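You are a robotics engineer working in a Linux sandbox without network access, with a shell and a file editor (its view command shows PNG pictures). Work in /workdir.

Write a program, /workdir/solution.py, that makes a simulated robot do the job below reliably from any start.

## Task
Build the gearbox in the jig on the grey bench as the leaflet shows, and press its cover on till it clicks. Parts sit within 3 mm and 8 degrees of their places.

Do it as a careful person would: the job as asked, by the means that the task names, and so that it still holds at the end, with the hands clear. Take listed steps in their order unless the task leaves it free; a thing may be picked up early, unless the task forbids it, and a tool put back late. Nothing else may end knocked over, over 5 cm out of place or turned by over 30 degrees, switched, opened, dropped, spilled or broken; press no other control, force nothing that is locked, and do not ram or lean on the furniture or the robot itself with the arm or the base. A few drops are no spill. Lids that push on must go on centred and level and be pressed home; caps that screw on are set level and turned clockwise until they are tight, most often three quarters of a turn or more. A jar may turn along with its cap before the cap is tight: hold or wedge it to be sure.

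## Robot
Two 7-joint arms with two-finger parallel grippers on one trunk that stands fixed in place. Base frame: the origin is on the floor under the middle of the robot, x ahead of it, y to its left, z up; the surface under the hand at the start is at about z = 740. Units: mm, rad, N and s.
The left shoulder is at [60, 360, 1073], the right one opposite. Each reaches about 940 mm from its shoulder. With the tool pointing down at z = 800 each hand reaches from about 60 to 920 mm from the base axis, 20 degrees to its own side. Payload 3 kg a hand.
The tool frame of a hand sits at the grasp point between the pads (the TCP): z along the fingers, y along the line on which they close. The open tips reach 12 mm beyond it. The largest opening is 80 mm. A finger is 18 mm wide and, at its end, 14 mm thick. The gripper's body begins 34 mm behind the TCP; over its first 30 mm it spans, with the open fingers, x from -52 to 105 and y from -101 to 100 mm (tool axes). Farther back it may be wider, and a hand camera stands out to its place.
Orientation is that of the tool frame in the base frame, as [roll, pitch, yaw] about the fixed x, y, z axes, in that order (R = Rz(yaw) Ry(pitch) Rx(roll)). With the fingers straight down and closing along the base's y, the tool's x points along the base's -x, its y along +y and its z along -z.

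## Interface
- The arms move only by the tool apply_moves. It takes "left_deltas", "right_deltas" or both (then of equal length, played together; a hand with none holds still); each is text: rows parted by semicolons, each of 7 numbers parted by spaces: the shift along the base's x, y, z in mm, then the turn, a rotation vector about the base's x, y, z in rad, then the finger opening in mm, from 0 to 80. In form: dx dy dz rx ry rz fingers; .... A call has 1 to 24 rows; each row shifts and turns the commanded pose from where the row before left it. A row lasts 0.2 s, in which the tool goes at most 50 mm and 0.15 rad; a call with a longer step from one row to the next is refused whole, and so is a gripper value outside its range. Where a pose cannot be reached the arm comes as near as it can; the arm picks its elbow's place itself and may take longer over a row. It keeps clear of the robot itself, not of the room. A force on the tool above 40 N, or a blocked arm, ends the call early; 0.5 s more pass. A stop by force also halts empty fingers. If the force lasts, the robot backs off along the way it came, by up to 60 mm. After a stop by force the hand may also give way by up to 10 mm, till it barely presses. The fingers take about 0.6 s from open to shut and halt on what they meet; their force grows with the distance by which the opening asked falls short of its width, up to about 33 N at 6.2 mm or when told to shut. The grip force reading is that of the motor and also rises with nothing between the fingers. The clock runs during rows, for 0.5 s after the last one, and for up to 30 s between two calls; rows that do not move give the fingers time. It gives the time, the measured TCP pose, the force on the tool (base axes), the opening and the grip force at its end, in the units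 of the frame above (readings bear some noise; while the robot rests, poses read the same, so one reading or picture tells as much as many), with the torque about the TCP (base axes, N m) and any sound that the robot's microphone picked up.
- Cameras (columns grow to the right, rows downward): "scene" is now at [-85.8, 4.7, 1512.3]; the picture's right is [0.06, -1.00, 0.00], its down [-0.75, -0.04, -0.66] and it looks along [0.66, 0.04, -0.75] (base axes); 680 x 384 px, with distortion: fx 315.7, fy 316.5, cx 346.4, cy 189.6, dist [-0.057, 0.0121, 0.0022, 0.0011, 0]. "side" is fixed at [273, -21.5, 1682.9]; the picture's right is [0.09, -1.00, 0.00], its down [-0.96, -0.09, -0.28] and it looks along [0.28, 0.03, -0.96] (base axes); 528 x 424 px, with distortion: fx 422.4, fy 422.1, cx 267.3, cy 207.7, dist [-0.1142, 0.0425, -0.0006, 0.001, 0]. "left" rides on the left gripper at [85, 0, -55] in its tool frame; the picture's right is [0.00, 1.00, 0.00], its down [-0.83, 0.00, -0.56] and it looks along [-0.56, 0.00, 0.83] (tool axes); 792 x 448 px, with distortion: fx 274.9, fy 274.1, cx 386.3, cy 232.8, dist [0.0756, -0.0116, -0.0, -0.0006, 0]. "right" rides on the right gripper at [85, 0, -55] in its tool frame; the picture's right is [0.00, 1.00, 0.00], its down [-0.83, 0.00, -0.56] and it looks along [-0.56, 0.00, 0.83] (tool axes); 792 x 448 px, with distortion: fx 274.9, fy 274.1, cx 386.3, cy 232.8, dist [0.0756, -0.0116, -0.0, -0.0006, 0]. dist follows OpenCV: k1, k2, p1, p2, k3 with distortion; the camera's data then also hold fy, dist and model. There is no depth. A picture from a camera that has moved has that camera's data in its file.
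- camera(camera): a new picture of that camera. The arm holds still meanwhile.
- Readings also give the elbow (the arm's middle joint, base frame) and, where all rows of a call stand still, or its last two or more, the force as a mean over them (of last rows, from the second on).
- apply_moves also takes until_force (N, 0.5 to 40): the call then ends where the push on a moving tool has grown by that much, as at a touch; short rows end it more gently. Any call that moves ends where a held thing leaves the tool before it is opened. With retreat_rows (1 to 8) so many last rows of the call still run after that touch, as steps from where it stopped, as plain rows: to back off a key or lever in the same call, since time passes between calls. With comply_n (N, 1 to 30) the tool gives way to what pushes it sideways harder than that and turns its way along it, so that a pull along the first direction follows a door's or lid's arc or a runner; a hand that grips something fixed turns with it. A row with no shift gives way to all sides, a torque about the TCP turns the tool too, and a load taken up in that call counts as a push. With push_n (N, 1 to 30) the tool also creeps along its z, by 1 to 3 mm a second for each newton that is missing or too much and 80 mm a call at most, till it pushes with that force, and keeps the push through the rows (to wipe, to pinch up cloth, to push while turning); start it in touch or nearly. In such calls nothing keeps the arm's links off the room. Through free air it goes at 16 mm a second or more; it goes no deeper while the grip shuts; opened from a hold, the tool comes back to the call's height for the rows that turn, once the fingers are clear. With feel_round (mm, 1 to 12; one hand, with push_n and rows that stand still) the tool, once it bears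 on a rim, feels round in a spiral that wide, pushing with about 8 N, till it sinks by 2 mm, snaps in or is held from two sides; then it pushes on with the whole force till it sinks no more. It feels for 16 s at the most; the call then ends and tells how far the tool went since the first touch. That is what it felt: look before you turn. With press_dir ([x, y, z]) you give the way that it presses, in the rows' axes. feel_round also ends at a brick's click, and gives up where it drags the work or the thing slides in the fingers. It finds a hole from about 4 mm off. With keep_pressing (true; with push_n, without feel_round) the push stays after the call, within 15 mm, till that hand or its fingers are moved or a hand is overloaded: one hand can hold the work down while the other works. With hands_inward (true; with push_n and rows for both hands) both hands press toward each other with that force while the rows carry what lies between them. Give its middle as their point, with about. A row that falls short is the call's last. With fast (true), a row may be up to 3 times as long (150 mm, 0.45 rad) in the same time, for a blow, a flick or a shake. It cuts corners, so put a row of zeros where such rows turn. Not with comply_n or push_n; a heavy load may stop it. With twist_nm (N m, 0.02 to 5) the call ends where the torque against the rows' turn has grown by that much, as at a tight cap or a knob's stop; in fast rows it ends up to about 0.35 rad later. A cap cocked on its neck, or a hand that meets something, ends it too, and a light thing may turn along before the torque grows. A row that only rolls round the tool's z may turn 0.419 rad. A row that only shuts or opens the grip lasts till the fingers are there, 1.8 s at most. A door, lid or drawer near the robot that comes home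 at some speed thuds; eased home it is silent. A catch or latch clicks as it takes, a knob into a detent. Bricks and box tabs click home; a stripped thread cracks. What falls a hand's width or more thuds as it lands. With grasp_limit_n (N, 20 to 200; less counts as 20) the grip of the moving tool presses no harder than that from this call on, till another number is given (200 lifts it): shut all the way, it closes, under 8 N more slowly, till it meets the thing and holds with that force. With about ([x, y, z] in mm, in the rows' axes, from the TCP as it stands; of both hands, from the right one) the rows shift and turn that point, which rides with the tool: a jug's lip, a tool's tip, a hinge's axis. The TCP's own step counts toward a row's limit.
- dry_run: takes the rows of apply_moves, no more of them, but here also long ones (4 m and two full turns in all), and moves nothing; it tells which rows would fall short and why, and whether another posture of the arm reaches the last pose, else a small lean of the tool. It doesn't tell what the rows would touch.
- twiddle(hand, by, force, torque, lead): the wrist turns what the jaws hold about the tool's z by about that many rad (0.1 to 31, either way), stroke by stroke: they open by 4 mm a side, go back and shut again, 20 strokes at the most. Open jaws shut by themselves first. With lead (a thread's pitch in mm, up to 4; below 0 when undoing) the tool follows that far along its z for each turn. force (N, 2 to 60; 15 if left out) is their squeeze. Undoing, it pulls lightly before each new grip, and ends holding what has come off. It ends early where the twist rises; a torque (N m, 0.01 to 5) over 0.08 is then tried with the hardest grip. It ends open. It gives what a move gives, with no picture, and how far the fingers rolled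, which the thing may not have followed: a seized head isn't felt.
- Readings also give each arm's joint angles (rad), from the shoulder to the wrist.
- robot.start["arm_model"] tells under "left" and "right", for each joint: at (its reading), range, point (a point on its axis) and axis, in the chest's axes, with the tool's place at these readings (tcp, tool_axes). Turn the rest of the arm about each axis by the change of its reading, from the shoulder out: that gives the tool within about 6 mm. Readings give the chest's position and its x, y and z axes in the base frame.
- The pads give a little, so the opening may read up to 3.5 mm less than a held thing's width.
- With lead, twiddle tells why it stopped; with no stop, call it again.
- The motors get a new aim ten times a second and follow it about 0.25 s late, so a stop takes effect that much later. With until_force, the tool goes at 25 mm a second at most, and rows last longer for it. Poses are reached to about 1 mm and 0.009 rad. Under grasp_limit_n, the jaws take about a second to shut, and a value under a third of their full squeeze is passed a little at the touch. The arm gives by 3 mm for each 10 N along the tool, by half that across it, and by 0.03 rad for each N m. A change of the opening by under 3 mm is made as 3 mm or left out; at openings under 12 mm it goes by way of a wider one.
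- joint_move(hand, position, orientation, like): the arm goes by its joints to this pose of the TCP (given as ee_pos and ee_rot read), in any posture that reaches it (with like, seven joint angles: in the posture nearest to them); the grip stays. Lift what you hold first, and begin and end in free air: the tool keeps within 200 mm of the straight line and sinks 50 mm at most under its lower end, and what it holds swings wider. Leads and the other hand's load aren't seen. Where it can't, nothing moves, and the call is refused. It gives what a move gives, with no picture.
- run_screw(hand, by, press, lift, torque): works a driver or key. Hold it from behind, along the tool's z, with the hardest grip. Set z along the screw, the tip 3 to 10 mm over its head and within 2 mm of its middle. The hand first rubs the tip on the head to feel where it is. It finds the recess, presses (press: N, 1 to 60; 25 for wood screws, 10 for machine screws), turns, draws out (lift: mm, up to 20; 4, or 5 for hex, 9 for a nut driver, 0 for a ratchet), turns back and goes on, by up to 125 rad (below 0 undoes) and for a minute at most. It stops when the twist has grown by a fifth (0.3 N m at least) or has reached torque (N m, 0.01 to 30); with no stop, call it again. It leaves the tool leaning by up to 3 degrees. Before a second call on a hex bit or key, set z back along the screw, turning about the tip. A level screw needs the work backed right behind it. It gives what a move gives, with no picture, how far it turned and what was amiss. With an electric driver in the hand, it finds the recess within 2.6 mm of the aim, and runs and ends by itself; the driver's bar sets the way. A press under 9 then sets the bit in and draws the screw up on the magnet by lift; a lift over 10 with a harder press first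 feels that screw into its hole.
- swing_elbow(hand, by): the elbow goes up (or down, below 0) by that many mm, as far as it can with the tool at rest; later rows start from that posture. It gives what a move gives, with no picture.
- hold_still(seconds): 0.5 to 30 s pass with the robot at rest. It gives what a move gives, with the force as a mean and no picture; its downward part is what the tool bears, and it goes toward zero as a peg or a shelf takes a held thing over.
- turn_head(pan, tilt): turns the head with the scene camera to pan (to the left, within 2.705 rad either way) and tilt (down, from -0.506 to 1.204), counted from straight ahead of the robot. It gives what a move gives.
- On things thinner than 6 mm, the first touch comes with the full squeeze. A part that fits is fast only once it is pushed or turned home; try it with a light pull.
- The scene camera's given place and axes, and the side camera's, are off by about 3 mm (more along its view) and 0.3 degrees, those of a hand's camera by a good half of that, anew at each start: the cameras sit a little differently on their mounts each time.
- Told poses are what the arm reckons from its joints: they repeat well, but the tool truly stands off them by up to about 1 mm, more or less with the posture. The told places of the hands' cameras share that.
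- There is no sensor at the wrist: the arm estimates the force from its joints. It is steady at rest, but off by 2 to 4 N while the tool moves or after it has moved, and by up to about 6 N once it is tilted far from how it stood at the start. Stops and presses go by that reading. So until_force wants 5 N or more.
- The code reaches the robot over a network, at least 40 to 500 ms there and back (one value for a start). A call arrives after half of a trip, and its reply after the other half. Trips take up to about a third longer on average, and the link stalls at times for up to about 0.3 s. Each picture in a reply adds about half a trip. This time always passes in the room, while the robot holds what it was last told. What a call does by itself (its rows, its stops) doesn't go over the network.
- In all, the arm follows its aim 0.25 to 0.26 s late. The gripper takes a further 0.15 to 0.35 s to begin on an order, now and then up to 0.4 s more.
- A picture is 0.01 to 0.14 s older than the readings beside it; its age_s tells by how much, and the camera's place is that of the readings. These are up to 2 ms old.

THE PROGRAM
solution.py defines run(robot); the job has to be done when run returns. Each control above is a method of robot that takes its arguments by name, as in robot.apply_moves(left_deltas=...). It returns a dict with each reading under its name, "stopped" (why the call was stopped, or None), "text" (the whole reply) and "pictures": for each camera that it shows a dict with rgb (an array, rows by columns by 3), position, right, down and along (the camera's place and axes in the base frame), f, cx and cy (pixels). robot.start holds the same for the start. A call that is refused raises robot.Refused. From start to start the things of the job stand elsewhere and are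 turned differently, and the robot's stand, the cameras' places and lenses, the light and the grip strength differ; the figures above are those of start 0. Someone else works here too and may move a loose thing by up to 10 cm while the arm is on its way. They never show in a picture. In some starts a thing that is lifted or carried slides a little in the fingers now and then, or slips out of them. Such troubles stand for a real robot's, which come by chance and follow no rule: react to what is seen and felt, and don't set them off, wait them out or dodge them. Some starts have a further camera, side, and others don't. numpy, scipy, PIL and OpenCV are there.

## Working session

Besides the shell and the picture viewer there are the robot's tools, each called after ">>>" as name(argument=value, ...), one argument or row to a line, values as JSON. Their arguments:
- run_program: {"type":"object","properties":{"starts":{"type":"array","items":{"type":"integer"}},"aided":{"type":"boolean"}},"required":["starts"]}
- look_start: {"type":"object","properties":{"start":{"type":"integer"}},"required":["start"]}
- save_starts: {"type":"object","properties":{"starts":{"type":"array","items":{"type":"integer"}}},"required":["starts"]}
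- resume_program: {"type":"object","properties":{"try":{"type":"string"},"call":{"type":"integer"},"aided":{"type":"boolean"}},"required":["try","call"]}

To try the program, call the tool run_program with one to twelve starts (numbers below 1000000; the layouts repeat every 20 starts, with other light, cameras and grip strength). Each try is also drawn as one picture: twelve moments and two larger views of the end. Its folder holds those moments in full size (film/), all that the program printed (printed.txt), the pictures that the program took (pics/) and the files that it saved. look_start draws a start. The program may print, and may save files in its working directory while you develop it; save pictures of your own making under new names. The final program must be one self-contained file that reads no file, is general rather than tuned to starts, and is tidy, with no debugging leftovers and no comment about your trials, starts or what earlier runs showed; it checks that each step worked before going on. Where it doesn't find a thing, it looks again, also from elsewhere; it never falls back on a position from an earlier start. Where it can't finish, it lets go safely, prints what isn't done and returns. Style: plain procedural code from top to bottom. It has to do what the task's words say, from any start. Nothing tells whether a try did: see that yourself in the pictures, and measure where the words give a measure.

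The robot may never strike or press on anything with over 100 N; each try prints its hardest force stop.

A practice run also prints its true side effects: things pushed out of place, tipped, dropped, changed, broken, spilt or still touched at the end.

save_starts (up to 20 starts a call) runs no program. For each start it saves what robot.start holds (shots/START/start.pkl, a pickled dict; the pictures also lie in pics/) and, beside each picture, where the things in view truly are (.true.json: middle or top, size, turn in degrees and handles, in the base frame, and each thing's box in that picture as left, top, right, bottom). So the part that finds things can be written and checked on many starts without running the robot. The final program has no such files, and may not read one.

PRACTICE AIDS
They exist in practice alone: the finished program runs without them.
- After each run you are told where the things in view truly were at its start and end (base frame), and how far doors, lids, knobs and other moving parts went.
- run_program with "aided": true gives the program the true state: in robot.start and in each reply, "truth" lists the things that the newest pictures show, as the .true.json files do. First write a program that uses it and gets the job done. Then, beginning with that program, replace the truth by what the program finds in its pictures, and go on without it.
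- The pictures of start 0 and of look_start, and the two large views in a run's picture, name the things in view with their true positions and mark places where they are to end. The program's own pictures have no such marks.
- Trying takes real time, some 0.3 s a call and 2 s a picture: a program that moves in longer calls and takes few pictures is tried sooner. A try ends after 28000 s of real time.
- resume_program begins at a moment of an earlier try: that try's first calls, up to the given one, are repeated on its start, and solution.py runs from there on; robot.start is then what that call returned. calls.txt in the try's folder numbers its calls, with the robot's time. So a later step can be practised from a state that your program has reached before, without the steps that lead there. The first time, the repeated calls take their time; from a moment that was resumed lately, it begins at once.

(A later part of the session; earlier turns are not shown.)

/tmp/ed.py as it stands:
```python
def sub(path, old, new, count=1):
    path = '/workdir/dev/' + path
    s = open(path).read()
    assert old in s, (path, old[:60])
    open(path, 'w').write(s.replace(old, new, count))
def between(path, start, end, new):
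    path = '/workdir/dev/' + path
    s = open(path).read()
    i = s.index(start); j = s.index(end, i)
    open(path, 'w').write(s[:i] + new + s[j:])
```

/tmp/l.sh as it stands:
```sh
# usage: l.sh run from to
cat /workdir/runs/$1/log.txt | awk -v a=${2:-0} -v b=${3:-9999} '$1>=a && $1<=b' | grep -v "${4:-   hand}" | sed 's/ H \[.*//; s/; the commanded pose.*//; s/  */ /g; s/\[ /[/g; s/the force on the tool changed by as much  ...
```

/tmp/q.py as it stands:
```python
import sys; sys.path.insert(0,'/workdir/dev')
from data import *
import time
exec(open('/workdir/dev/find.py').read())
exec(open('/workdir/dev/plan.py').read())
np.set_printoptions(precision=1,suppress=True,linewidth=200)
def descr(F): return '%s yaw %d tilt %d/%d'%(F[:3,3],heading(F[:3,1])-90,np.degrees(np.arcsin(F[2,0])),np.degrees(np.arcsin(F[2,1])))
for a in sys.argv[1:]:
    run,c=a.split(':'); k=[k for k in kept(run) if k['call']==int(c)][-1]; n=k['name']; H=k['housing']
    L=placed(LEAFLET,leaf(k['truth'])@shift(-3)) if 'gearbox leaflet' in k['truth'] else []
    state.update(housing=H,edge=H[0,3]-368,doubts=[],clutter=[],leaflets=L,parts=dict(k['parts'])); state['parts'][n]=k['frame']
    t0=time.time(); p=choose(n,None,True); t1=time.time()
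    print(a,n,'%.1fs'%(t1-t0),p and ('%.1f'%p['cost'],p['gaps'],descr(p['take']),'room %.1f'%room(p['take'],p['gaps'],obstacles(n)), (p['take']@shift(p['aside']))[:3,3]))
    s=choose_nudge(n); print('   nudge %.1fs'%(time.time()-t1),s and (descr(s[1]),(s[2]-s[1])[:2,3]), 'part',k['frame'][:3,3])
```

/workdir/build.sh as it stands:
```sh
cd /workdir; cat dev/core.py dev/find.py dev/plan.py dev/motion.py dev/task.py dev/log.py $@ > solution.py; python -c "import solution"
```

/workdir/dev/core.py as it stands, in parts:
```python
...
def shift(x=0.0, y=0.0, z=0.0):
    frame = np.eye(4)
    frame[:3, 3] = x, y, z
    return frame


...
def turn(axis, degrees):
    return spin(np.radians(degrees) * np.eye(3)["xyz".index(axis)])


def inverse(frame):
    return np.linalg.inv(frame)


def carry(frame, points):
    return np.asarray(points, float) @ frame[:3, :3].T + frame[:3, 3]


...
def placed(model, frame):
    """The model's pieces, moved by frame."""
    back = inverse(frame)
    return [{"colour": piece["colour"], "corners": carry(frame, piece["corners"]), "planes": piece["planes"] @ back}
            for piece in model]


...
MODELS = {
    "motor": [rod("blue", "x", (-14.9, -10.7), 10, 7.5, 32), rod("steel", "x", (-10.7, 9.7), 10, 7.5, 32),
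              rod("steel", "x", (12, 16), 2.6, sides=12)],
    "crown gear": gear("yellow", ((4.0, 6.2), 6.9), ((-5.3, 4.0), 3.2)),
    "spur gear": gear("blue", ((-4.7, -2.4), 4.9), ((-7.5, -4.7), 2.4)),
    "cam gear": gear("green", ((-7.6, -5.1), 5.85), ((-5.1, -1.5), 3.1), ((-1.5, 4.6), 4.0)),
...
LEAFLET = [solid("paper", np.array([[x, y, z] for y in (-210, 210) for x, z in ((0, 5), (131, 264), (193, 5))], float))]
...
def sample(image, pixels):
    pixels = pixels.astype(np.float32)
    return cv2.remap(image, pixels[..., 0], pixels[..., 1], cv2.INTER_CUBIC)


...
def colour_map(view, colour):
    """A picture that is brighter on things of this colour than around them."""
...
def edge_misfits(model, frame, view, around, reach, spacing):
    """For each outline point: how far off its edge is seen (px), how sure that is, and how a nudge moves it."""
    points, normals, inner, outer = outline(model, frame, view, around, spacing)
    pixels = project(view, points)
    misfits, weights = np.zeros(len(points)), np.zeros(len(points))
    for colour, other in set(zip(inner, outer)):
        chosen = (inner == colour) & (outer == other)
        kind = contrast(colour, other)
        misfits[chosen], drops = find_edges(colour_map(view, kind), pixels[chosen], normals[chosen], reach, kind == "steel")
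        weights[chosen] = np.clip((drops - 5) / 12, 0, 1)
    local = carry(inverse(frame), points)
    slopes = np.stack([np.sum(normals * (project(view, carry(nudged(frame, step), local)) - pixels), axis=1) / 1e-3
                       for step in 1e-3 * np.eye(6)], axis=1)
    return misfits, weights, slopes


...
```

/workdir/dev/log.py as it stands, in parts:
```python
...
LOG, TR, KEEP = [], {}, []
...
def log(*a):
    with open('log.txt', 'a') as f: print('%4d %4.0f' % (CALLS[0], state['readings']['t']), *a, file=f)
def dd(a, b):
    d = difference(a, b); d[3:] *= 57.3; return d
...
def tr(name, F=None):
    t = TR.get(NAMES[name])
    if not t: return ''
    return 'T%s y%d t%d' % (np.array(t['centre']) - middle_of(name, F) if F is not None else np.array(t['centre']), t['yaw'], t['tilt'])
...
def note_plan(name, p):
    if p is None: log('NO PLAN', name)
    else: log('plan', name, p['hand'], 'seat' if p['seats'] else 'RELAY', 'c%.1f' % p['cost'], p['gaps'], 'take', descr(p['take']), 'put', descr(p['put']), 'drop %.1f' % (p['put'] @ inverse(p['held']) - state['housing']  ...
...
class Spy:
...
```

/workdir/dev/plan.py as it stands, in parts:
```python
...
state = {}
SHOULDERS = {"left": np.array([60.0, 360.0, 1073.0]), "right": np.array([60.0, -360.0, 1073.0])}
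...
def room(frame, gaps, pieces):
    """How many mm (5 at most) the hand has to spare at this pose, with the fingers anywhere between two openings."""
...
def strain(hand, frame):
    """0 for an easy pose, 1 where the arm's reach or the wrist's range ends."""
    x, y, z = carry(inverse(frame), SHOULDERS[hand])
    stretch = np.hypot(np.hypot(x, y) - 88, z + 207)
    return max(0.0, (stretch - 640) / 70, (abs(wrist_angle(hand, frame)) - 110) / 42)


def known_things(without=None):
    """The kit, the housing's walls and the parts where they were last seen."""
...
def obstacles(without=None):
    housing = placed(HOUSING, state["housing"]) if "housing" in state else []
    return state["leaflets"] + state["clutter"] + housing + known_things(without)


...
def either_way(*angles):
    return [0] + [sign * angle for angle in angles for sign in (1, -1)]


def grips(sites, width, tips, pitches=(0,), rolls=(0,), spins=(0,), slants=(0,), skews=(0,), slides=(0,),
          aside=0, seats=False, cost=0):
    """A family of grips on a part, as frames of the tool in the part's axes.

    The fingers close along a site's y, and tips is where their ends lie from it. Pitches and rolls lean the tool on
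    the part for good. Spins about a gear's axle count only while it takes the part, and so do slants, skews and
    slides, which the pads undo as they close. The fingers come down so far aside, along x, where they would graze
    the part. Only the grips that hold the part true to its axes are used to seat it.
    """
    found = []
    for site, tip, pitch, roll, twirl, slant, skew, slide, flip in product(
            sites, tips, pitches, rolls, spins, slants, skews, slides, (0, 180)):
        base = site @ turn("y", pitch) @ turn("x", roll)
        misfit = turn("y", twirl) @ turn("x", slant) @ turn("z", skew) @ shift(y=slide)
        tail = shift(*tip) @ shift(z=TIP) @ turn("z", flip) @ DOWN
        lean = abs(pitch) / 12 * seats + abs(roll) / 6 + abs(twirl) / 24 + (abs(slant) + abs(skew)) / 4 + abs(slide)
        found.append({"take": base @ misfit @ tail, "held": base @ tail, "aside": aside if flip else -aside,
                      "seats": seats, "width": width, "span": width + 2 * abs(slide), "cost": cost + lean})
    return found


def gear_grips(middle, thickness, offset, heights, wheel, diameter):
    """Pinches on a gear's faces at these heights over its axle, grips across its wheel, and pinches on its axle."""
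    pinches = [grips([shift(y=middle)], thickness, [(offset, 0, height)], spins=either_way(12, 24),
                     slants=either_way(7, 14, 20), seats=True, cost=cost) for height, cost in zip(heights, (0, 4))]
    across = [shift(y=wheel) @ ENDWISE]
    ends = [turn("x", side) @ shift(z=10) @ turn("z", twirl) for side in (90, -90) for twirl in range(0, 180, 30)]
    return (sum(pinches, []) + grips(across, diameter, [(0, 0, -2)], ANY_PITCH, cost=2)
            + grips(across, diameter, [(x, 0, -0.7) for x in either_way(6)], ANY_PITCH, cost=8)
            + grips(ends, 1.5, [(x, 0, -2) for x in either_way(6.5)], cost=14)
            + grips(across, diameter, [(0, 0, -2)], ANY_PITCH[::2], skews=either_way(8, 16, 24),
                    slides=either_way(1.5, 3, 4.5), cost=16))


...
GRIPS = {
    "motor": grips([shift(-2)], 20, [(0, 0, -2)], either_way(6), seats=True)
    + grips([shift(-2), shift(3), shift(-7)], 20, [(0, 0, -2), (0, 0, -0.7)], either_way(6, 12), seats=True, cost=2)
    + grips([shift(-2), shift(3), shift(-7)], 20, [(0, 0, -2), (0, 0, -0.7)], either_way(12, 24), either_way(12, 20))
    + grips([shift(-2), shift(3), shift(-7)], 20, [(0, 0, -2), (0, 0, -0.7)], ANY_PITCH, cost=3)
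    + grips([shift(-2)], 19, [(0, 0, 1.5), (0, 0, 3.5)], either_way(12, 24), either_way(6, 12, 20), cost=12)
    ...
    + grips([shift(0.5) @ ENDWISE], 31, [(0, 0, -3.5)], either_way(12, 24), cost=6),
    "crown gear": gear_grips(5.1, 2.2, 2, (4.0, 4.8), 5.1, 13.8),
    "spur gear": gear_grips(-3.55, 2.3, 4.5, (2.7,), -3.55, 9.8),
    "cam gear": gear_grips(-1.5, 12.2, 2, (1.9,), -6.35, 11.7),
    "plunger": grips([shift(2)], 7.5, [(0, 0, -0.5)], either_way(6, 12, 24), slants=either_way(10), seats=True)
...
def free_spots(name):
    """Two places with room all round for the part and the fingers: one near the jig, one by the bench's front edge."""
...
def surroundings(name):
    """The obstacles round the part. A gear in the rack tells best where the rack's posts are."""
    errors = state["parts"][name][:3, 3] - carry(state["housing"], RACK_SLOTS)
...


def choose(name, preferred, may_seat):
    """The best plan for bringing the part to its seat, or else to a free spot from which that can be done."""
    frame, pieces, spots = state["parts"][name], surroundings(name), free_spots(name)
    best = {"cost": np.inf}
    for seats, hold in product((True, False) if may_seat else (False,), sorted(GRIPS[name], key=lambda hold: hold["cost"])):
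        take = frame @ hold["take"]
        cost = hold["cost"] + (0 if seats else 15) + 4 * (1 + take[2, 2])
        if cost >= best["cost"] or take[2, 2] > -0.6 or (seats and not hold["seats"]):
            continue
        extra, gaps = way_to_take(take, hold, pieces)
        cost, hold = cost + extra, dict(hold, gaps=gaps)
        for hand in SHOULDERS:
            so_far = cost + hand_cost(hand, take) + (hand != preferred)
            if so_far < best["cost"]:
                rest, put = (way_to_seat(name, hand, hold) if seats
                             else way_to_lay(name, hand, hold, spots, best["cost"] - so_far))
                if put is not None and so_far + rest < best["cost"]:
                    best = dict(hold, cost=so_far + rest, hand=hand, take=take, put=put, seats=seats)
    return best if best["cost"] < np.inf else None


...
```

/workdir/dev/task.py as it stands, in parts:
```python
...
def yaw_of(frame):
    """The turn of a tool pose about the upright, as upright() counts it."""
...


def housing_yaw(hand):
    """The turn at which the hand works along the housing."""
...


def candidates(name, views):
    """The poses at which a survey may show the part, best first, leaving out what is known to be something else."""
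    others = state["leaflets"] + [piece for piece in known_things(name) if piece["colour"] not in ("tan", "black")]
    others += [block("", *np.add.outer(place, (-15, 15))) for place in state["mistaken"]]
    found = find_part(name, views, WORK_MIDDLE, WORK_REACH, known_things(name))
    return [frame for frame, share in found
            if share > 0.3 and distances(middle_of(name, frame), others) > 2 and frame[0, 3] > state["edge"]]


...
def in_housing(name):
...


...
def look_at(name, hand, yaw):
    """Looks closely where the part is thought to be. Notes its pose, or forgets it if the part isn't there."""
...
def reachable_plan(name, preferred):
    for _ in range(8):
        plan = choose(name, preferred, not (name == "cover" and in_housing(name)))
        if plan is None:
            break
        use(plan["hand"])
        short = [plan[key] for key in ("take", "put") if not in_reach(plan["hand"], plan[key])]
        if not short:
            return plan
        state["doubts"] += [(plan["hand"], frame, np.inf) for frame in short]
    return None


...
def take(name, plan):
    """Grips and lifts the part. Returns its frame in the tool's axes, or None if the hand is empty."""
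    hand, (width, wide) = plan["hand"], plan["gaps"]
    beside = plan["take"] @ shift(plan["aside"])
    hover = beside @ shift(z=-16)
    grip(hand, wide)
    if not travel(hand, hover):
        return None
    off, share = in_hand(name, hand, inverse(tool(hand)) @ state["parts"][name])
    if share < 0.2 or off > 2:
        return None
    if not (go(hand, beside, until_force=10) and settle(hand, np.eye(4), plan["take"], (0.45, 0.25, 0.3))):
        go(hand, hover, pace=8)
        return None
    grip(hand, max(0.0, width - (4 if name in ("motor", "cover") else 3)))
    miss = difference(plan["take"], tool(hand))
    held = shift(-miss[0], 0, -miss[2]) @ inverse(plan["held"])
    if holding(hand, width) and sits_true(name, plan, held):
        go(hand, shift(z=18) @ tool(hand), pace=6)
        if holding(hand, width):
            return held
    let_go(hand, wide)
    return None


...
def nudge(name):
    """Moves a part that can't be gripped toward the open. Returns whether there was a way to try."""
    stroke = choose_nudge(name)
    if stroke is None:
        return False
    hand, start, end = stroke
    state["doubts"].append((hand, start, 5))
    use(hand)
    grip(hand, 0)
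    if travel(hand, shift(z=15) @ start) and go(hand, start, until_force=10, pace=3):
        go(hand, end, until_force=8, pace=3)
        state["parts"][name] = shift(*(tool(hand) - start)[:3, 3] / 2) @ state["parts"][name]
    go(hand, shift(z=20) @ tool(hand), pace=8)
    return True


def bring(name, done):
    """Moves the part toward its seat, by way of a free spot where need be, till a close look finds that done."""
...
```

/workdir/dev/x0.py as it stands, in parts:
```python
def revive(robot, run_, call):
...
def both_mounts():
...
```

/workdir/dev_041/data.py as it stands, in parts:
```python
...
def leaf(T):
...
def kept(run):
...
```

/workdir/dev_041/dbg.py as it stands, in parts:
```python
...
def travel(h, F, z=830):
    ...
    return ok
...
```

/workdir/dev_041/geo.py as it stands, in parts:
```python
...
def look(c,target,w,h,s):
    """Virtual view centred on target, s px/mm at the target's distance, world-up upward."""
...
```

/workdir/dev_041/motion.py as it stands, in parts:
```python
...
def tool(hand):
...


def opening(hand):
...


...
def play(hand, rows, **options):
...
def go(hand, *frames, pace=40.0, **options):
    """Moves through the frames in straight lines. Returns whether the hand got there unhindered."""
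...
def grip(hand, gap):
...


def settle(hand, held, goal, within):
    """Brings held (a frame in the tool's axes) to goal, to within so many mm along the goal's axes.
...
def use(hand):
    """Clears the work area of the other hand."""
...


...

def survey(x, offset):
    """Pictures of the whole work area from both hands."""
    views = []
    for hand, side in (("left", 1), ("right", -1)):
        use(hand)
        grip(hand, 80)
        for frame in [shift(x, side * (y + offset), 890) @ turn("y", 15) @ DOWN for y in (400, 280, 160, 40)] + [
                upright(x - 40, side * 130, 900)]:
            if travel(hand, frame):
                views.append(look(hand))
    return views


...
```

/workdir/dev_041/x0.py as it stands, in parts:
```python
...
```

View /tmp/a.png

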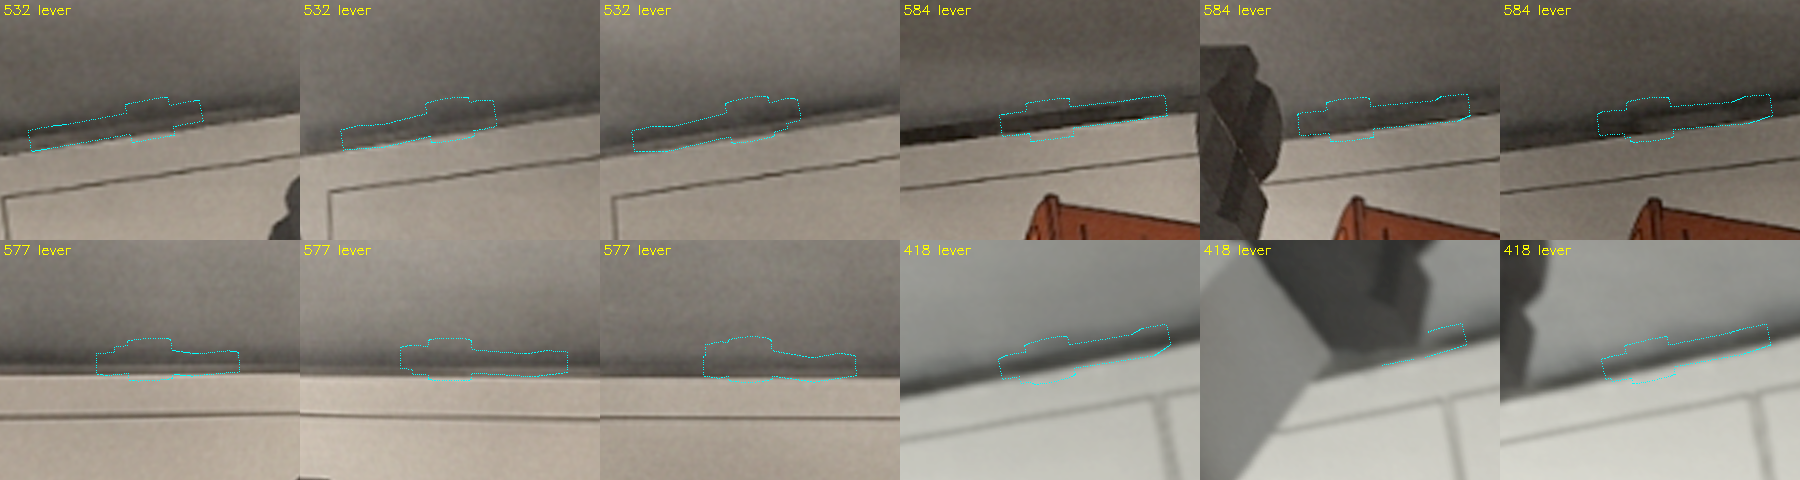

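```bash
cd /workdir; cp -r dev dev_070; cat /tmp/ed.py; cat > /tmp/e1.py <<'E'
from ed import *
sub('core.py','''        weights[chosen] = np.clip((drops - 5) / 12, 0, 1)
''','''        if kind == "black":
            drops *= np.clip(110 / (10 + sample(colour_map(view, "steel"), pixels[None, chosen])[0]), 1, 2)
        weights[chosen] = np.clip((drops - 5) / 12, 0, 1)
''')
sub('task.py','''    others = state["leaflets"] + [piece for piece in known_things(name) if piece["colour"] not in ("tan", "black")]
''','''    others = [piece for piece in known_things(name) if piece["colour"] not in ("tan", "black")]
    others += placed(state["leaflets"], shift(-3))
''')
sub('motion.py','''def survey(x, offset):
    """Pictures of the whole work area from both hands."""
    views = []
    for hand, side in (("left", 1), ("right", -1)):
        use(hand)
        grip(hand, 80)
''','''def open_wide(hand):
    """Takes the fingers out of the camera's way, high enough not to sweep anything aside."""
    use(hand)
    if opening(hand) < 75:
        go(hand, shift(z=max(0.0, 800 - tool(hand)[2, 3])) @ tool(hand))
        grip(hand, 80)


def survey(x, offset):
    """Pictures of the whole work area from both hands."""
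    views = []
    for hand, side in (("left", 1), ("right", -1)):
        open_wide(hand)
''')
sub('motion.py','''    use(hand)
    grip(hand, 80)
    return [look''','''    open_wide(hand)
    return [look''')
sub('plan.py','''def gear_grips(middle, thickness, offset, heights, wheel, diameter):
    """Pinches on a gear's faces at these heights over its axle, grips across its wheel, and pinches on its axle."""
''','''def axle_grips(side, bare):
    """Pinches with the fingers' corners on a bare end of the axle, which is all that a gear askew in the housing offers."""
    found = []
    for pitch, inward, depth in product(range(0, 70, 10), (1.5, 2.5, 4), (0.6, 1, 1.5, 2.5)):
        along = np.maximum([np.cos(np.radians(pitch)), np.sin(np.radians(pitch))], 0.01)
        covered = np.min((inward, depth) / along)
        if covered > 1.4 and along @ (inward, depth) < bare - 0.2:
            found += grips([shift(y=10 * side) @ turn("z", 90 * side)], 1.5, [(9.2 - inward, 0, -depth)], [pitch],
                           cost=30 - 2 * covered - 6 * min(depth, 1.5))
    return found


def gear_grips(middle, thickness, offset, heights, wheel, diameter, bare):
    """Pinches on a gear's faces at these heights over its axle, grips across its wheel, and pinches on its axle."""
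''')
sub('plan.py','''cost=14)
            + grips(across''','''cost=14)
            + axle_grips(-1, bare[0]) + axle_grips(1, bare[1])
            + grips(across''')
sub('plan.py','(4.0, 4.8), 5.1, 13.8)','(4.0, 4.8), 5.1, 13.8, (4.7, 3.8))')
sub('plan.py','(2.7,), -3.55, 9.8)','(2.7,), -3.55, 9.8, (2.5, 12.4))')
sub('plan.py','(1.9,), -6.35, 11.7)','(1.4,), -6.35, 11.7, (2.4, 5.4))')
sub('plan.py','''"seats": seats, "width": width,''','''"seats": seats, "yields": max(abs(slant), abs(skew)) > 10, "width": width,
                     ''')
sub('plan.py','''def choose(name, preferred, may_seat):
    """The best plan for bringing the part to its seat, or else to a free spot from which that can be done."""
    frame, pieces, spots = state["parts"][name], surroundings(name), free_spots(name)
    best = {"cost": np.inf}
    for seats, hold in product((True, False) if may_seat else (False,), sorted(GRIPS[name], key=lambda hold: hold["cost"])):
''','''def choose(name, preferred, inside):
    """The best plan for bringing the part to its seat, or else to a free spot from which that can be done.

    Inside the housing a part has no room to turn as the pads close. A cover that lies on it is to come off.
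    """
    frame, pieces, spots = state["parts"][name], surroundings(name), free_spots(name)
    holds = sorted((hold for hold in GRIPS[name] if not (inside and hold["yields"])), key=lambda hold: hold["cost"])
    best = {"cost": np.inf}
    for seats, hold in product((False,) if inside and name == "cover" else (True, False), holds):
''')
sub('task.py','choose(name, preferred, not (name == "cover" and in_housing(name)))','choose(name, preferred, in_housing(name))')
E
cd /tmp; python e1.py; cd /workdir; sed -i 's/p=choose(n,None,True)/p=choose(n,None,np.linalg.norm((k["frame"]-H)[:2,3])<55)/' /tmp/q.py; sed -i 's/choose(\([a-z]*\), *\([A-Za-z]*\), *True)/choose(\1,\2,False)/' /tmp/p.py; OMP_NUM_THREADS=1 python /tmp/q.py 070_start104:177 070_start104:208 070_start104:224 070_start103:264 070_start103:278 070_start98:355 055_start78:286 2>&1 | grep -v nudge
```

```text
def sub(path, old, new, count=1):
    path = '/workdir/dev/' + path
    s = open(path).read()
    assert old in s, (path, old[:60])
    open(path, 'w').write(s.replace(old, new, count))
def between(path, start, end, new):
    path = '/workdir/dev/' + path
    s = open(path).read()
    i = s.index(start); j = s.index(end, i)
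    open(path, 'w').write(s[:i] + new + s[j:])
070_start104:177 crown gear 0.2s None
070_start104:208 crown gear 0.2s None
070_start104:224 crown gear 0.3s ('40.1', (1.5, 7.5), '[648.2  38.8 773.4] yaw 12 tilt 3/0', 'room 0.6', array([648.2,  38.8, 773.4]))
070_start103:264 cam gear 0.2s ('41.6', (1.5, 7.5), '[ 704.2 -120.3  776. ] yaw -173 tilt -13/0', 'room 0.9', array([ 704.2, -120.3,  776. ]))
070_start103:278 cam gear 0.2s None
070_start98:355 cam gear 0.2s None
055_start78:286 cam gear 0.3s ('39.7', (1.5, 7.5), '[652.6 -24.2 774.9] yaw -164 tilt -12/0', 'room 1.4', array([652.6, -24.2, 774.9]))
```

```bash
cd /workdir; cat > /tmp/r.py <<'E'
import sys; sys.path.insert(0,'/workdir/dev')
from data import *
exec(open('/workdir/dev/find.py').read())
exec(open('/workdir/dev/plan.py').read())
np.set_printoptions(precision=1,suppress=True,linewidth=200)
for a in sys.argv[1:]:
    run,c=a.split(':'); k=[k for k in kept(run) if k['call']==int(c)][-1]; n=k['name']; H=k['housing']
    L=placed(LEAFLET,leaf(k['truth'])@shift(-3)) if 'gearbox leaflet' in k['truth'] else []
    state.update(housing=H,edge=H[0,3]-368,doubts=[],clutter=[],leaflets=L,parts=dict(k['parts'])); state['parts'][n]=F=k['frame']
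    P=obstacles(n); print(a,'ends',carry(inverse(H)@F,[(0,-10,0),(0,10,0)]).ravel())
    res=[]
    for h in GRIPS[n]:
        T=F@h['take']
        if T[2,2]<-.6 and not h['yields']:
            g=(h['width'],h['span']+3.5); res.append((room(T,g,P),h,T,g))
    res.sort(key=lambda r:-r[0])
    for r,h,T,g in res[:4]:
        p=min(P,key=lambda p:room(T,g,[p]))
        print('  %.2f'%r,h['width'],'c%.1f'%h['cost'],'tip',carry(inverse(H)@T,(0,0,12)),'z',(inverse(H)@T)[:3,2],p['colour'],'strain',[round(float(strain(s,T)),1) for s in SHOULDERS])
E
OMP_NUM_THREADS=1 python /tmp/r.py 070_start104:177 070_start104:208 070_start103:278 070_start98:355
```

```text
070_start104:177 ends [-18.  -10.7   1.8 -17.2   7.7  -6. ]
  -0.86 1.5 c23.4 tip [-18.4 -18.    4.2] z [-0.  -0.4 -0.9] steel strain [0.3, 0.9]
  -0.86 1.5 c23.4 tip [-18.4 -18.    4.2] z [-0.  -0.4 -0.9] steel strain [0.3, 0.9]
  -0.87 1.5 c23.2 tip [-18.4 -18.4   1.5] z [-0. -0. -1.] steel strain [0.0, 0.0]
  -0.87 1.5 c23.2 tip [-18.4 -18.4   1.5] z [-0. -0. -1.] steel strain [0.0, 0.0]
070_start104:208 ends [-17.8 -10.5   1.7 -17.2   7.9  -6.2]
  -0.86 1.5 c21.0 tip [-18.  -18.    3.8] z [-0.  -0.4 -0.9] steel strain [0.4, 1.0]
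  -0.86 1.5 c23.4 tip [-18.  -17.8   4.1] z [-0.  -0.4 -0.9] steel strain [0.4, 1.0]
  -0.86 1.5 c21.0 tip [-18.  -18.    3.8] z [-0.  -0.4 -0.9] steel strain [0.4, 1.0]
  -0.86 1.5 c23.4 tip [-18.  -17.8   4.1] z [-0.  -0.4 -0.9] steel strain [0.4, 1.0]
070_start103:278 ends [ -0.2  -6.8   3.5   1.1   7.6 -10.2]
  -0.42 1.5 c20.9 tip [ -0.8 -14.5   3. ] z [-0.  -0.1 -1. ] blue strain [1.3, 0.0]
  -0.42 1.5 c20.9 tip [ -0.8 -14.5   3. ] z [-0.  -0.1 -1. ] blue strain [1.3, 0.0]
  -0.48 1.5 c23.2 tip [ -0.8 -14.1   6.1] z [-0.  -0.4 -0.9] blue strain [2.2, 0.7]
  -0.48 1.5 c23.2 tip [ -0.8 -14.1   6.1] z [-0.  -0.4 -0.9] blue strain [2.2, 0.7]
070_start98:355 ends [ 5.  -6.6 -6.4 -1.2 11.1  0.6]
  -2.52 1.5 c20.5 tip [-3.6 18.1 -1.6] z [ 0.1 -0.2 -1. ] yellow strain [0.4, 0.4]
  -2.52 1.5 c20.5 tip [-3.6 18.1 -1.6] z [ 0.1 -0.2 -1. ] yellow strain [0.4, 0.4]
  -2.57 1.5 c17.8 tip [-3.7 18.4 -1.8] z [ 0.  0. -1.] yellow strain [0.1, 0.4]
  -2.57 1.5 c17.8 tip [-3.7 18.4 -1.8] z [ 0.  0. -1.] yellow strain [0.1, 0.0]
```

```bash
cd /tmp; cat > /tmp/e1.py <<'E'
from ed import *
between('plan.py','def axle_grips','def gear_grips','''def axle_grips(side, bare):
    """Pinches with the fingers' corners on a bare end of the axle, which is all that a gear askew in the housing offers.

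    The fingers sink a little deeper than there is sure room for, so that they rest on the rim if the axle does.
    """
    found = []
    for pitch, inward, depth in product(range(0, 70, 10), (1.5, 2.5, 4), (0.2, 0.6, 1, 1.5, 2.5)):
        along = np.maximum([np.cos(np.radians(pitch)), np.sin(np.radians(pitch))], 0.01)
        covered = np.min((inward, depth + 0.5) / along)
        if covered > 1.4 and along @ (inward, depth) < bare - 0.2:
            found += grips([shift(y=10 * side) @ turn("z", 90 * side)], 1.5, [(9.2 - inward, 0, -depth)], [pitch],
                           skews=either_way(12, 24), sink=0.5, cost=30 - 2 * covered - 6 * min(depth, 1.5))
    return found


''')
sub('plan.py','aside=0, seats=False, cost=0):','aside=0, sink=0, seats=False, cost=0):')
between('plan.py','        found.append({"take"','    return found','''        found.append({"take": base @ misfit @ tail, "held": base @ tail, "aside": aside if flip else -aside, "sink": sink,
                      "seats": seats, "slant": abs(slant), "width": width, "span": width + 2 * abs(slide), "cost": cost + lean})
''')
sub('plan.py','not (inside and hold["yields"])','hold["slant"] <= 10 or not inside')
sub('task.py','settle(hand, np.eye(4), plan["take"], (0.45','settle(hand, shift(z=-plan["sink"]), plan["take"], (0.45')
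E
python e1.py; cd /workdir; sed -i "s/not h\['yields'\]/h['slant']<=10/" /tmp/r.py;  OMP_NUM_THREADS=1 python /tmp/q.py 070_start104:177 070_start104:208 070_start104:224 070_start103:264 070_start103:278 070_start98:355 055_start78:286 2>&1 | grep -v nudge; cat dev/x.py | head -20
```

```text
070_start104:177 crown gear 1.0s ('45.0', (1.5, 7.5), '[646.8  46.4 774. ] yaw 9 tilt 2/0', 'room 0.9', array([646.8,  46.4, 774. ]))
070_start104:208 crown gear 1.0s ('45.9', (1.5, 7.5), '[647.5  46.1 773.7] yaw 10 tilt 3/0', 'room 0.8', array([647.5,  46.1, 773.7]))
070_start104:224 crown gear 0.6s ('38.0', (1.5, 7.5), '[649.7  39.1 773.3] yaw 12 tilt 3/0', 'room 0.4', array([649.7,  39.1, 773.3]))
070_start103:264 cam gear 0.6s ('41.6', (1.5, 7.5), '[ 704.2 -120.3  776. ] yaw -173 tilt -13/0', 'room 0.9', array([ 704.2, -120.3,  776. ]))
070_start103:278 cam gear 0.6s ('44.2', (1.5, 7.5), '[ 703.  -120.3  776.1] yaw -173 tilt -13/-2', 'room 1.0', array([ 703. , -120.3,  776.1]))
070_start98:355 cam gear 0.7s ('52.5', (1.5, 7.5), '[684.  -17.  772.3] yaw 7 tilt 0/0', 'room 0.3', array([684. , -17. , 772.3]))
055_start78:286 cam gear 0.5s ('39.7', (1.5, 7.5), '[652.6 -24.2 774.9] yaw -164 tilt -12/0', 'room 1.4', array([652.6, -24.2, 774.9]))
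def snap():
    return np.array([np.r_[TR[NAMES[n]]['centre'], TR[NAMES[n]]['yaw']] for n in ('housing', 'plunger', 'lever')])
def run(robot):
    k = revive(Spy(robot), '063_start91', 480); name = 'cover'; hand = 'right'
    state['gap'][hand] = 20; TR.update(k['truth'])
    held = inverse(k['tool']) @ k['frame']
    rng = np.random.default_rng(trial())
    conds = [(-3, 4, 30), (-3, 2.2, 30), (-3, 1.0, 30), (-3, 4, 60), (-20, 2.2, 30)] * 5
    H = state['housing']; go(hand, shift(z=12) @ H @ inverse(held)); look(hand)
    prev = (-20, 2.2, 30)
    for c in conds + [None]:
        site, h, op = prev
        go(hand, shift(z=12) @ H @ inverse(held))
        seen, share = fit(MODELS[name], tool(hand) @ held, [look(hand)], (2, 0.3, 2, 0.3, 1, 0.3), around=known_things(name))
        held = inverse(tool(hand)) @ seen
        before = snap()
        off = rng.uniform(-1, 1, 3) * [0.5, 0.4, 0.2]
        goal = H @ shift(off[0], off[1], h) @ turn('z', off[2])
        settle(hand, held, shift(z=9 - h) @ goal, (0.8, 0.4, 1)); go(hand, shift(z=h - 9) @ state['aim'][hand], until_force=8); ok = settle(hand, held, goal, (0.4, 0.2, 0.5))
        look(hand); mid = snap(); e = dd(H, tool(hand) @ held)
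```

```bash
cd /workdir; cat > dev/x.py <<'E'
CASES = [('070_start104', 177), ('070_start103', 264), ('070_start98', 355), ('055_start78', 286)]
def run(robot):
    def when(c): return float(open(f'/workdir/runs/{c[0]}/calls.txt').read().split('\n')[c[1] - 1].split()[1])
    case = min(CASES, key=lambda c: abs(when(c) - robot.start['t']))
    k = revive(Spy(robot), *case); state['parts'][k['name']] = k['frame']; TR.update(k['truth'])
    if 'gearbox leaflet' in TR:
        t = TR['gearbox leaflet']; state['leaflets'] = placed(LEAFLET, shift(*t['centre'][:2], 740) @ turn('z', t['yaw'] + 90) @ shift(-99.5))
    both_mounts()
    global nudge
    def nudge(name): raise StopIteration
    try: log('result', bring(k['name'], seated))
    except StopIteration: log('would nudge')
    for n in MODELS:
        if in_housing(n): look_at(n, state['hand'], housing_yaw(state['hand']))
E
sh build.sh dev/x0.py dev/x.py; sed -n '176,178p' runs/070_start104/calls.txt; grep " 355 " runs/070_start98/log.txt | cut -c1-80
```

```text
176 279.8 s apply_moves
177 280.0 s camera
178 280.8 s dry_run
 355  524 look cam gear left ['1.00'] SEAT [ 2.4  2.2 -0.7 20.5  3.2 19. ] T[ 0.
 355  524 NO PLAN cam gear
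```

>>> resume_program(
  try="070_start104",
  call=177,
  aided=true,
)

```text
start 104: the program ran to its end; ended at 553 s after 183 calls; force stops 0; side effects: none; picture: runs/071_start104/film.png
truly, at the start (base frame, mm): pinion motor middle [583.0, 64.0, 748.0], turned 60.0 degrees; yellow crown gear middle [549.0, -115.0, 745.0], turned 71.0 degrees; blue spur gear middle [625.0, 247.0, 760.0], turned -90.0 degrees; green cam gear middle [625.0, 163.0, 760.0], turned -90.0 degrees; white plunger middle [625.0, -110.0, 757.0], turned 90.0 degrees; black lever middle [684.0, -161.0, 747.0], turned 144.0 degrees; labelled cover middle [745.0, -130.0, 750.0], turned -91.0 degrees; pond disc middle [650.0, -355.0, 754.0], turned -90.0 degrees; open housing middle [665.0, 30.0, 754.0], turned -90.0 degrees; orange fish middle [780.0, -310.0, 759.0], turned -140.0 degrees; orange fish middle [780.0, -354.0, 759.0], turned -90.0 degrees; orange fish middle [780.0, -398.0, 759.0], turned -40.0 degrees; gearbox leaflet middle [921.0, 17.0, 873.0], turned -102.0 degrees
truly, at the end (base frame, mm): pinion motor middle [666.0, 67.0, 759.0], turned -89.0 degrees; yellow crown gear middle [665.0, 47.0, 758.0], turned 89.0 degrees; blue spur gear middle [625.0, 247.0, 760.0], turned -90.0 degrees; green cam gear middle [625.0, 163.0, 760.0], turned -90.0 degrees; white plunger middle [625.0, -110.0, 757.0], turned 90.0 degrees; black lever middle [684.0, -161.0, 747.0], turned 144.0 degrees; labelled cover middle [745.0, -130.0, 750.0], turned -91.0 degrees; open housing middle [665.0, 30.0, 754.0], turned -90.0 degrees; gearbox leaflet middle [921.0, 17.0, 873.0], turned -102.0 degrees; orange fish middle [780.0, -310.0, 759.0], turned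 -140.0 degrees
```

>>> resume_program(
  try="070_start103",
  call=264,
  aided=true,
)

```text
start 103: the program ran to its end; ended at 480 s after 105 calls; force stops 0; side effects: none; picture: runs/072_start103/film.png
truly, at the start (base frame, mm): pinion motor middle [569.0, -111.0, 748.0], turned -70.0 degrees; yellow crown gear middle [655.0, -194.0, 745.0], turned 126.0 degrees; blue spur gear middle [675.0, 97.0, 760.0], turned -90.0 degrees; green cam gear middle [675.0, 13.0, 760.0], turned -90.0 degrees; white plunger middle [675.0, -260.0, 757.0], turned 90.0 degrees; black lever middle [700.0, -257.0, 748.0], turned -128.0 degrees; labelled cover middle [775.0, -324.0, 754.0], turned -92.0 degrees; open housing middle [715.0, -120.0, 754.0], turned -90.0 degrees; pond disc middle [700.0, -505.0, 754.0], turned -90.0 degrees
truly, at the end (base frame, mm): pinion motor middle [715.0, -83.0, 757.0], turned -90.0 degrees; yellow crown gear middle [716.0, -103.0, 758.0], turned -90.0 degrees; blue spur gear middle [715.0, -111.0, 758.0], turned -90.0 degrees; green cam gear middle [716.0, -119.0, 758.0], turned -90.0 degrees; white plunger middle [675.0, -260.0, 757.0], turned 90.0 degrees; labelled cover middle [775.0, -324.0, 754.0], turned -92.0 degrees; open housing middle [716.0, -120.0, 754.0], turned -90.0 degrees; gearbox leaflet middle [965.0, -37.0, 873.0], turned -96.0 degrees; orange fish middle [830.0, -460.0, 759.0], turned -140.0 degrees
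```

>>> resume_program(
  try="070_start98",
  call=355,
  aided=true,
)

```text
start 98: the program ran to its end; ended at 766 s after 154 calls; force stops 0; side effects: none; picture: runs/073_start98/film.png
truly, at the start (base frame, mm): pinion motor middle [737.0, 244.0, 748.0], turned -75.0 degrees; yellow crown gear middle [780.0, 38.0, 745.0], turned -33.0 degrees; blue spur gear middle [625.0, 197.0, 760.0], turned -90.0 degrees; green cam gear middle [625.0, 113.0, 760.0], turned -90.0 degrees; white plunger middle [625.0, -160.0, 757.0], turned 90.0 degrees; black lever middle [605.0, -54.0, 747.0], turned 104.0 degrees; labelled cover middle [792.0, -155.0, 744.0], turned -95.0 degrees; pond disc middle [650.0, -405.0, 754.0], turned -90.0 degrees; orange fish middle [780.0, -360.0, 759.0], turned -140.0 degrees; orange fish middle [780.0, -404.0, 759.0], turned -90.0 degrees; orange fish middle [780.0, -448.0, 759.0], turned -40.0 degrees; purple fish middle [780.0, -492.0, 759.0], turned -115.0 degrees; open housing middle [665.0, -20.0, 754.0], turned -90.0 degrees; gearbox leaflet middle [931.0, 81.0, 873.0], turned -90.0 degrees; purple fish middle [780.0, -536.0, 759.0], turned -65.0 degrees; purple fish middle [780.0, -580.0, 759.0], turned -15.0 degrees
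truly, at the end (base frame, mm): pinion motor middle [664.0, 17.0, 757.0], turned -89.0 degrees; yellow crown gear middle [664.0, -3.0, 758.0], turned -90.0 degrees; blue spur gear middle [664.0, -11.0, 758.0], turned -89.0 degrees; green cam gear middle [664.0, -20.0, 758.0], turned 91.0 degrees; white plunger middle [625.0, -160.0, 757.0], turned 90.0 degrees; black lever middle [605.0, -54.0, 747.0], turned 104.0 degrees; labelled cover middle [792.0, -155.0, 744.0], turned -95.0 degrees; open housing middle [664.0, -20.0, 754.0], turned -90.0 degrees; orange fish middle [780.0, -360.0, 759.0], turned -140.0 degrees; gearbox leaflet middle [931.0, 81.0, 873.0], turned -90.0 degrees; pond disc middle [650.0, -405.0, 754.0], turned -90.0 degrees; orange fish middle [780.0, -404.0, 759.0], turned -90.0 degrees; orange fish middle [780.0, -448.0, 759.0], turned -40.0 degrees; game motor middle [616.0, -781.0, 748.0], turned -4.0 degrees; game tub middle [665.0, -619.0, 755.0], turned -90.0 degrees; purple fish middle [780.0, -492.0, 759.0], turned -115.0 degrees
```

```bash
cd /workdir; for r in 071_start104 072_start103 073_start98; do sh /tmp/l.sh $r 0 999 xxx | cut -c1-150; echo; done
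```

```text
 9 292 look crown gear left ['0.92'] SEAT [-0.1 -1.6 -0.2 -18.9 0.6 -3.4] T[-0.6 0.7 0.2] y-87 t25
 11 292 plan crown gear left RELAY c48.9 (1.5, 7.5) take [646.4 46.7 772.7] y8 p0 r0 put [528.3 29.9 755.8] y0 p-20 r0 drop -10.7
 14 299 hand [-0.1 0.3 -0.1] [0.1 0. 0.1] 0.73 gap 7.0 T[-0.6 0.7 0.2] y-87 t25 Hagain [0.4 0.2 0.1] 0.92
 24 313 .. take ['crown gear'] None
 35 330 look crown gear left ['0.11'] SEAT [-0.6 -0.4 1.1 -11.4 1. -9.9] T[95.2 24.2 -14.2] y135 t99
 35 330 .. look_at ['crown gear', 'left'] False
 64 380 look crown gear left ['0.98'] at [759.8 70.8 745.3]  T[0.2 0.2 -0.3] y135 t99
 64 380 .. search ['crown gear'] True
 72 389 look crown gear left ['0.99'] at [759.3 70.8 745.7]  T[0.7 0.2 -0.7] y135 t99
 74 389 plan crown gear left seat c5.2 (2.2, 8.2) take [757.3 72.9 763.5] y16 p-11 r7 put [670.4 44.2 778.1] y-89 p0 r0 drop 4.0
 77 394 hand [-0.1 -0.2 -0.6] [-0. -0. 0.2] 0.97 gap 9.0 T[0.7 0.2 -0.7] y135 t99 
 87 408 .. take ['crown gear'] None
 102 433 look crown gear right ['0.22', '0.92', '0.91'] at [763. 65.4 745.1]  T[-1. -0.4 -0.1] y144 t106
 104 433 plan crown gear right seat c4.9 (2.2, 8.2) take [758.2 65.2 762. ] y-167 p22 r-15 put [670.3 44.8 777.4] y90 p0 r0 drop 4.0
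 108 450 hand [-0.1 0.6 -0.8] [0. -0. -0.2] 1.00 gap 7.2 T[-1. -0.4 -0.1] y144 t106 
 118 462 hand [0.2 0.6 -0.4] [0. -0. -0.1] 0.40 gap 1.2 T[-0.8 -0.2 -0.7] y155 t106 
 121 469 hand [0.1 0.6 -0.2] [0. -0. -0.] 0.37 gap 1.2 T[-0.2 1.1 0.2] y94 t129 Hagain [0.2 0.2 -0.2] 0.80
 139 493 look crown gear right ['0.90'] SEAT [2.3 0.6 3.3 -1.3 -0.1 -0.6] T[-0.3 0.2 -0. ] y89 t158
 141 493 plan crown gear right seat c0.7 (2.2, 8.2) take [671.8 43.7 776.9] y89 p0 r1 put [670.8 46. 777.8] y90 p0 r0 drop 4.0
 144 498 hand [0.1 0.2 -2.3] [-0. -0. 0.1] 0.86 gap 7.5 T[-0.3 0.2 -0. ] y89 t158 Hagain [0.2 -0.2 -0.1] 0.86
 150 505 hand [-0.1 -0. -0.3] [0.1 -0. -0. ] 0.27 gap 1.2 T[-0.3 0.3 -0. ] y90 t158 Hagain [0.4 -0.2 0.1] 0.84
 153 509 hand [-0.4 -0. -0.2] [0.1 0. -0. ] 0.41 gap 1.2 T[-0.3 0.1 -0.3] y91 t158 Hagain [0.1 0. -0. ] 0.85
 171 532 look crown gear right ['0.75', '0.70'] SEAT [0.1 -0.4 0.3 -1.8 -0.2 -0.8] T[-0.1 -0.6 -0.1] y89 t158
 171 532 result True
 177 544 look motor right ['0.80'] SEAT [0.6 0.7 2.6 4. 12.2 0.6] T[-0.1 0.2 0.1] y-89 t13
 183 553 look crown gear right ['0.87'] SEAT [0.5 -0.3 0.6 -1.6 -0.3 -0.8] T[-0.2 -0.1 -0.6] y89 t158

 7 356 .. calibrate ['left'] 0.9345238
 17 370 look cam gear right ['1.00'] SEAT [0.7 0.7 -0.9 -43.8 -2.5 5.6] T[-0.2 -0.7 0.2] y-111 t54
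 19 370 plan cam gear right RELAY c42.1 (1.5, 7.5) take [704.1 -120.6 775.9] y-174 p-14 r0 put [578.8 -120. 755.9] y179 p29 r0 drop -7.1
 22 376 hand [-0. 0.2 -0.4] [-0. 0. -0.] 0.89 gap 8.5 T[-0.2 -0.7 0.2] y-111 t54 Hagain [-0. -0.4 0.1] 0.83
 37 392 hand [-0. 0.3 -0.1] [-0. 0. -0.] 0.87 gap 0.7 T[-0.2 -0.2 0.1] y-103 t49 Hagain [0.6 -0.3 -0.2] 0.90
 52 414 look cam gear right ['0.93'] at [601.5 -120.5 744.8]  T[0.5 -0.5 0.2] y-95 t22
 54 414 plan cam gear right seat c0.1 (12.2, 18.2) take [602.4 -122.5 758.3] y88 p0 r10 put [713.4 -120.6 775.2] y89 p0 r0 drop 4.0
 57 419 hand [-0.1 -0.1 -0.5] [0.2 -0. 0.1] 0.87 gap 18.5 T[0.5 -0.5 0.2] y-95 t22 
 65 427 hand [0. 0.4 -0.8] [0. 0. 0.] 0.59 gap 11.5 T[0.4 -0.4 0.2] y-94 t18 
 68 431 hand [0.1 0.4 -0.5] [0. 0. -0.] 0.64 gap 11.5 T[-0.1 -0.3 -0.2] y-91 t16 Hagain [0.7 0.5 -0. ] 0.77
 81 446 look cam gear right ['1.03'] SEAT [-0.4 -0.3 0.2 0.4 -0.2 0.5] T[0.6 -0.1 -0.4] y-90 t22
 81 446 result True
 87 454 look motor right ['0.82'] SEAT [0.5 -0.4 0.1 1.1 -2.3 -0.5] T[-0.2 -0.1 -0.3] y-90 t0
 93 461 look crown gear right ['0.82', '0.75'] SEAT [0.2 0.1 0.3 -1.6 -0.2 0.4] T[0.3 -0.6 -0.3] y-90 t22
 99 472 look spur gear right ['0.99'] SEAT [-0.5 -0.4 0.1 1.6 -0.2 -0.4] T[-0.2 -0.8 -0.3] y-90 t22
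 105 480 look cam gear right ['1.02'] SEAT [-0.4 -0.3 0.2 0.5 -0.3 0.5] T[0.6 -0.1 -0.4] y-90 t22

 7 538 .. calibrate ['right'] 0.95552254
 16 554 look cam gear right ['0.99'] SEAT [1.9 1.8 -0.4 20.8 3.4 20. ] T[0.3 0.2 -0.3] y-59 t33
 18 554 plan cam gear right RELAY c48.5 (1.5, 7.5) take [681.5 -18.3 772.3] y-3 p0 r0 put [539.2 -59.9 755.3] y0 p19 r0 drop -11.3
 21 560 hand [-0.2 -0. -0.1] [0.1 0. 0.1] 0.99 gap 8.2 T[0.3 0.2 -0.3] y-59 t33 Hagain [-0. -0. -0.5] 0.90
 41 587 .. take ['cam gear'] None
 50 604 look cam gear left ['0.14'] SEAT [2.2 0.6 2.8 16.9 1.6 13.1] T[-87.1 3.5 -15.4] y-135 t163
 50 604 .. look_at ['cam gear', 'left'] False
 79 651 look cam gear right ['0.88'] at [578. -17.8 744.7]  T[-0. -0.2 0.3] y-135 t163
 79 651 .. search ['cam gear'] True
 88 668 look cam gear left ['0.99'] at [577.9 -17.2 744.3]  T[0.1 -0.8 0.7] y-135 t163
 90 668 plan cam gear left seat c1.9 (12.2, 18.2) take [578.7 -15.2 757.7] y47 p0 r-9 put [662.6 -21.3 775. ] y-90 p0 r0 drop 4.0
 93 674 hand [-0.2 0.1 -0.9] [-0.2 0. 0.1] 0.97 gap 17.9 T[0.1 -0.8 0.7] y-135 t163 
 108 693 hand [-0.2 0.1 -0.2] [-0.1 0. 0.1] 0.95 gap 11.4 T[0.1 -0.9 0.7] y-135 t162 
 112 702 hand [-0.2 -0.1 1.8] [-0.1 0. -0. ] 0.86 gap 11.4 T[0.5 -0.2 0.7] y90 t164 Hagain [-0.5 -0. -0.1] 0.68
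 130 727 look cam gear left ['1.01'] SEAT [0.3 -0.3 -0. -0.4 -0.3 -0.1] T[0.1 -0.5 0.6] y91 t158
 130 727 result True
 136 736 look motor left ['0.95'] SEAT [0.1 -0.4 -0.2 -1.2 0. 1. ] T[0.1 -0.3 0.9] y-89 t0
 142 744 look crown gear left ['0.82', '0.76'] SEAT [0.7 -0.5 0.3 -1.6 -0.3 -0.6] T[0.2 -0.2 0.4] y-90 t22
 148 756 look spur gear left ['0.97'] SEAT [0.2 -0.6 -0.2 -2. -0.3 -1. ] T[0.2 -0.3 0.3] y-89 t22
 154 765 look cam gear left ['0.99'] SEAT [0.2 -0.4 0.1 0.5 -0.3 0.4] T[-0. -0.6 0.3] y91 t158
```

```bash
cd /workdir; cat > dev/x.py <<'E'
CASES = [('070_start104', 177), ('070_start103', 264), ('070_start98', 355), ('055_start78', 286)]
def run(robot):
    def when(c): return float(open(f'/workdir/runs/{c[0]}/calls.txt').read().split('\n')[c[1] - 1].split()[1])
    case = min(CASES, key=lambda c: abs(when(c) - robot.start['t']))
    k = revive(Spy(robot), *case); name = k['name']; state['parts'][name] = k['frame']; TR.update(k['truth'])
    both_mounts()
    plan = reachable_plan(name, None); hand = plan['hand']
    look_at(name, hand, yaw_of(plan['take'])); plan = choose(name, hand, True); note_plan(name, plan)
    width, wide = plan['gaps']
    grip(hand, wide); travel(hand, plan['take'] @ shift(z=-16))
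    def show(tag):
        look(hand); log(tag, opening(hand), state['readings'][hand + '_finger_force'], state['readings'][hand + '_wrist_force'], dd(plan['take'], tool(hand))[:3], tr(name), tr('motor'), tr('housing'))
    go(hand, plan['take'], until_force=10); show('down')
    settle(hand, shift(z=-plan["sink"]), plan["take"], (0.45, 0.25, 0.3)); show('settled')
    state['gap'][hand] = 0
    play(hand, [[0] * 7] * 2, grasp_limit_n=20); show('shut')
    go(hand, shift(z=6) @ tool(hand), pace=3); show('6')
    go(hand, shift(z=12) @ tool(hand), pace=6); show('18')
E
sh build.sh dev/x0.py dev/x.py; cat > /tmp/last.sh <<'E'
cd /workdir/runs; for r in $(ls | tail -${1:-1}); do echo $r; sh /tmp/l.sh $r 0 9999 xxx; done
E
```

```text
(no output)
```

>>> resume_program(
  try="070_start104",
  call=177,
  aided=true,
)

```text
start 104: the program ran to its end; ended at 323 s after 30 calls; force stops 0; side effects: none; picture: runs/074_start104/film.png
truly, at the start (base frame, mm): pinion motor middle [583.0, 64.0, 748.0], turned 60.0 degrees; yellow crown gear middle [549.0, -115.0, 745.0], turned 71.0 degrees; blue spur gear middle [625.0, 247.0, 760.0], turned -90.0 degrees; green cam gear middle [625.0, 163.0, 760.0], turned -90.0 degrees; white plunger middle [625.0, -110.0, 757.0], turned 90.0 degrees; black lever middle [684.0, -161.0, 747.0], turned 144.0 degrees; labelled cover middle [745.0, -130.0, 750.0], turned -91.0 degrees; pond disc middle [650.0, -355.0, 754.0], turned -90.0 degrees; open housing middle [665.0, 30.0, 754.0], turned -90.0 degrees; orange fish middle [780.0, -310.0, 759.0], turned -140.0 degrees; orange fish middle [780.0, -354.0, 759.0], turned -90.0 degrees; orange fish middle [780.0, -398.0, 759.0], turned -40.0 degrees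; gearbox leaflet middle [921.0, 17.0, 873.0], turned -102.0 degrees
truly, at the end (base frame, mm): pinion motor middle [665.0, 69.0, 757.0], turned -90.0 degrees; yellow crown gear middle [665.0, 48.0, 758.0], turned -79.0 degrees; green cam gear middle [625.0, 163.0, 760.0], turned -90.0 degrees; white plunger middle [625.0, -110.0, 757.0], turned 90.0 degrees; black lever middle [684.0, -161.0, 747.0], turned 144.0 degrees; labelled cover middle [745.0, -130.0, 750.0], turned -91.0 degrees; open housing middle [666.0, 31.0, 754.0], turned -90.0 degrees; gearbox leaflet middle [921.0, 17.0, 873.0], turned -102.0 degrees; game motor middle [616.0, -731.0, 748.0], turned -4.0 degrees; orange fish middle [780.0, -310.0, 759.0], turned -140.0 degrees; game tub middle [665.0, -570.0, 755.0], turned -90.0 degrees; pond disc middle [650.0, -355.0, 754.0], turned -90.0 degrees; orange fish middle [780.0, -354.0, 759.0], turned -90.0 degrees
```

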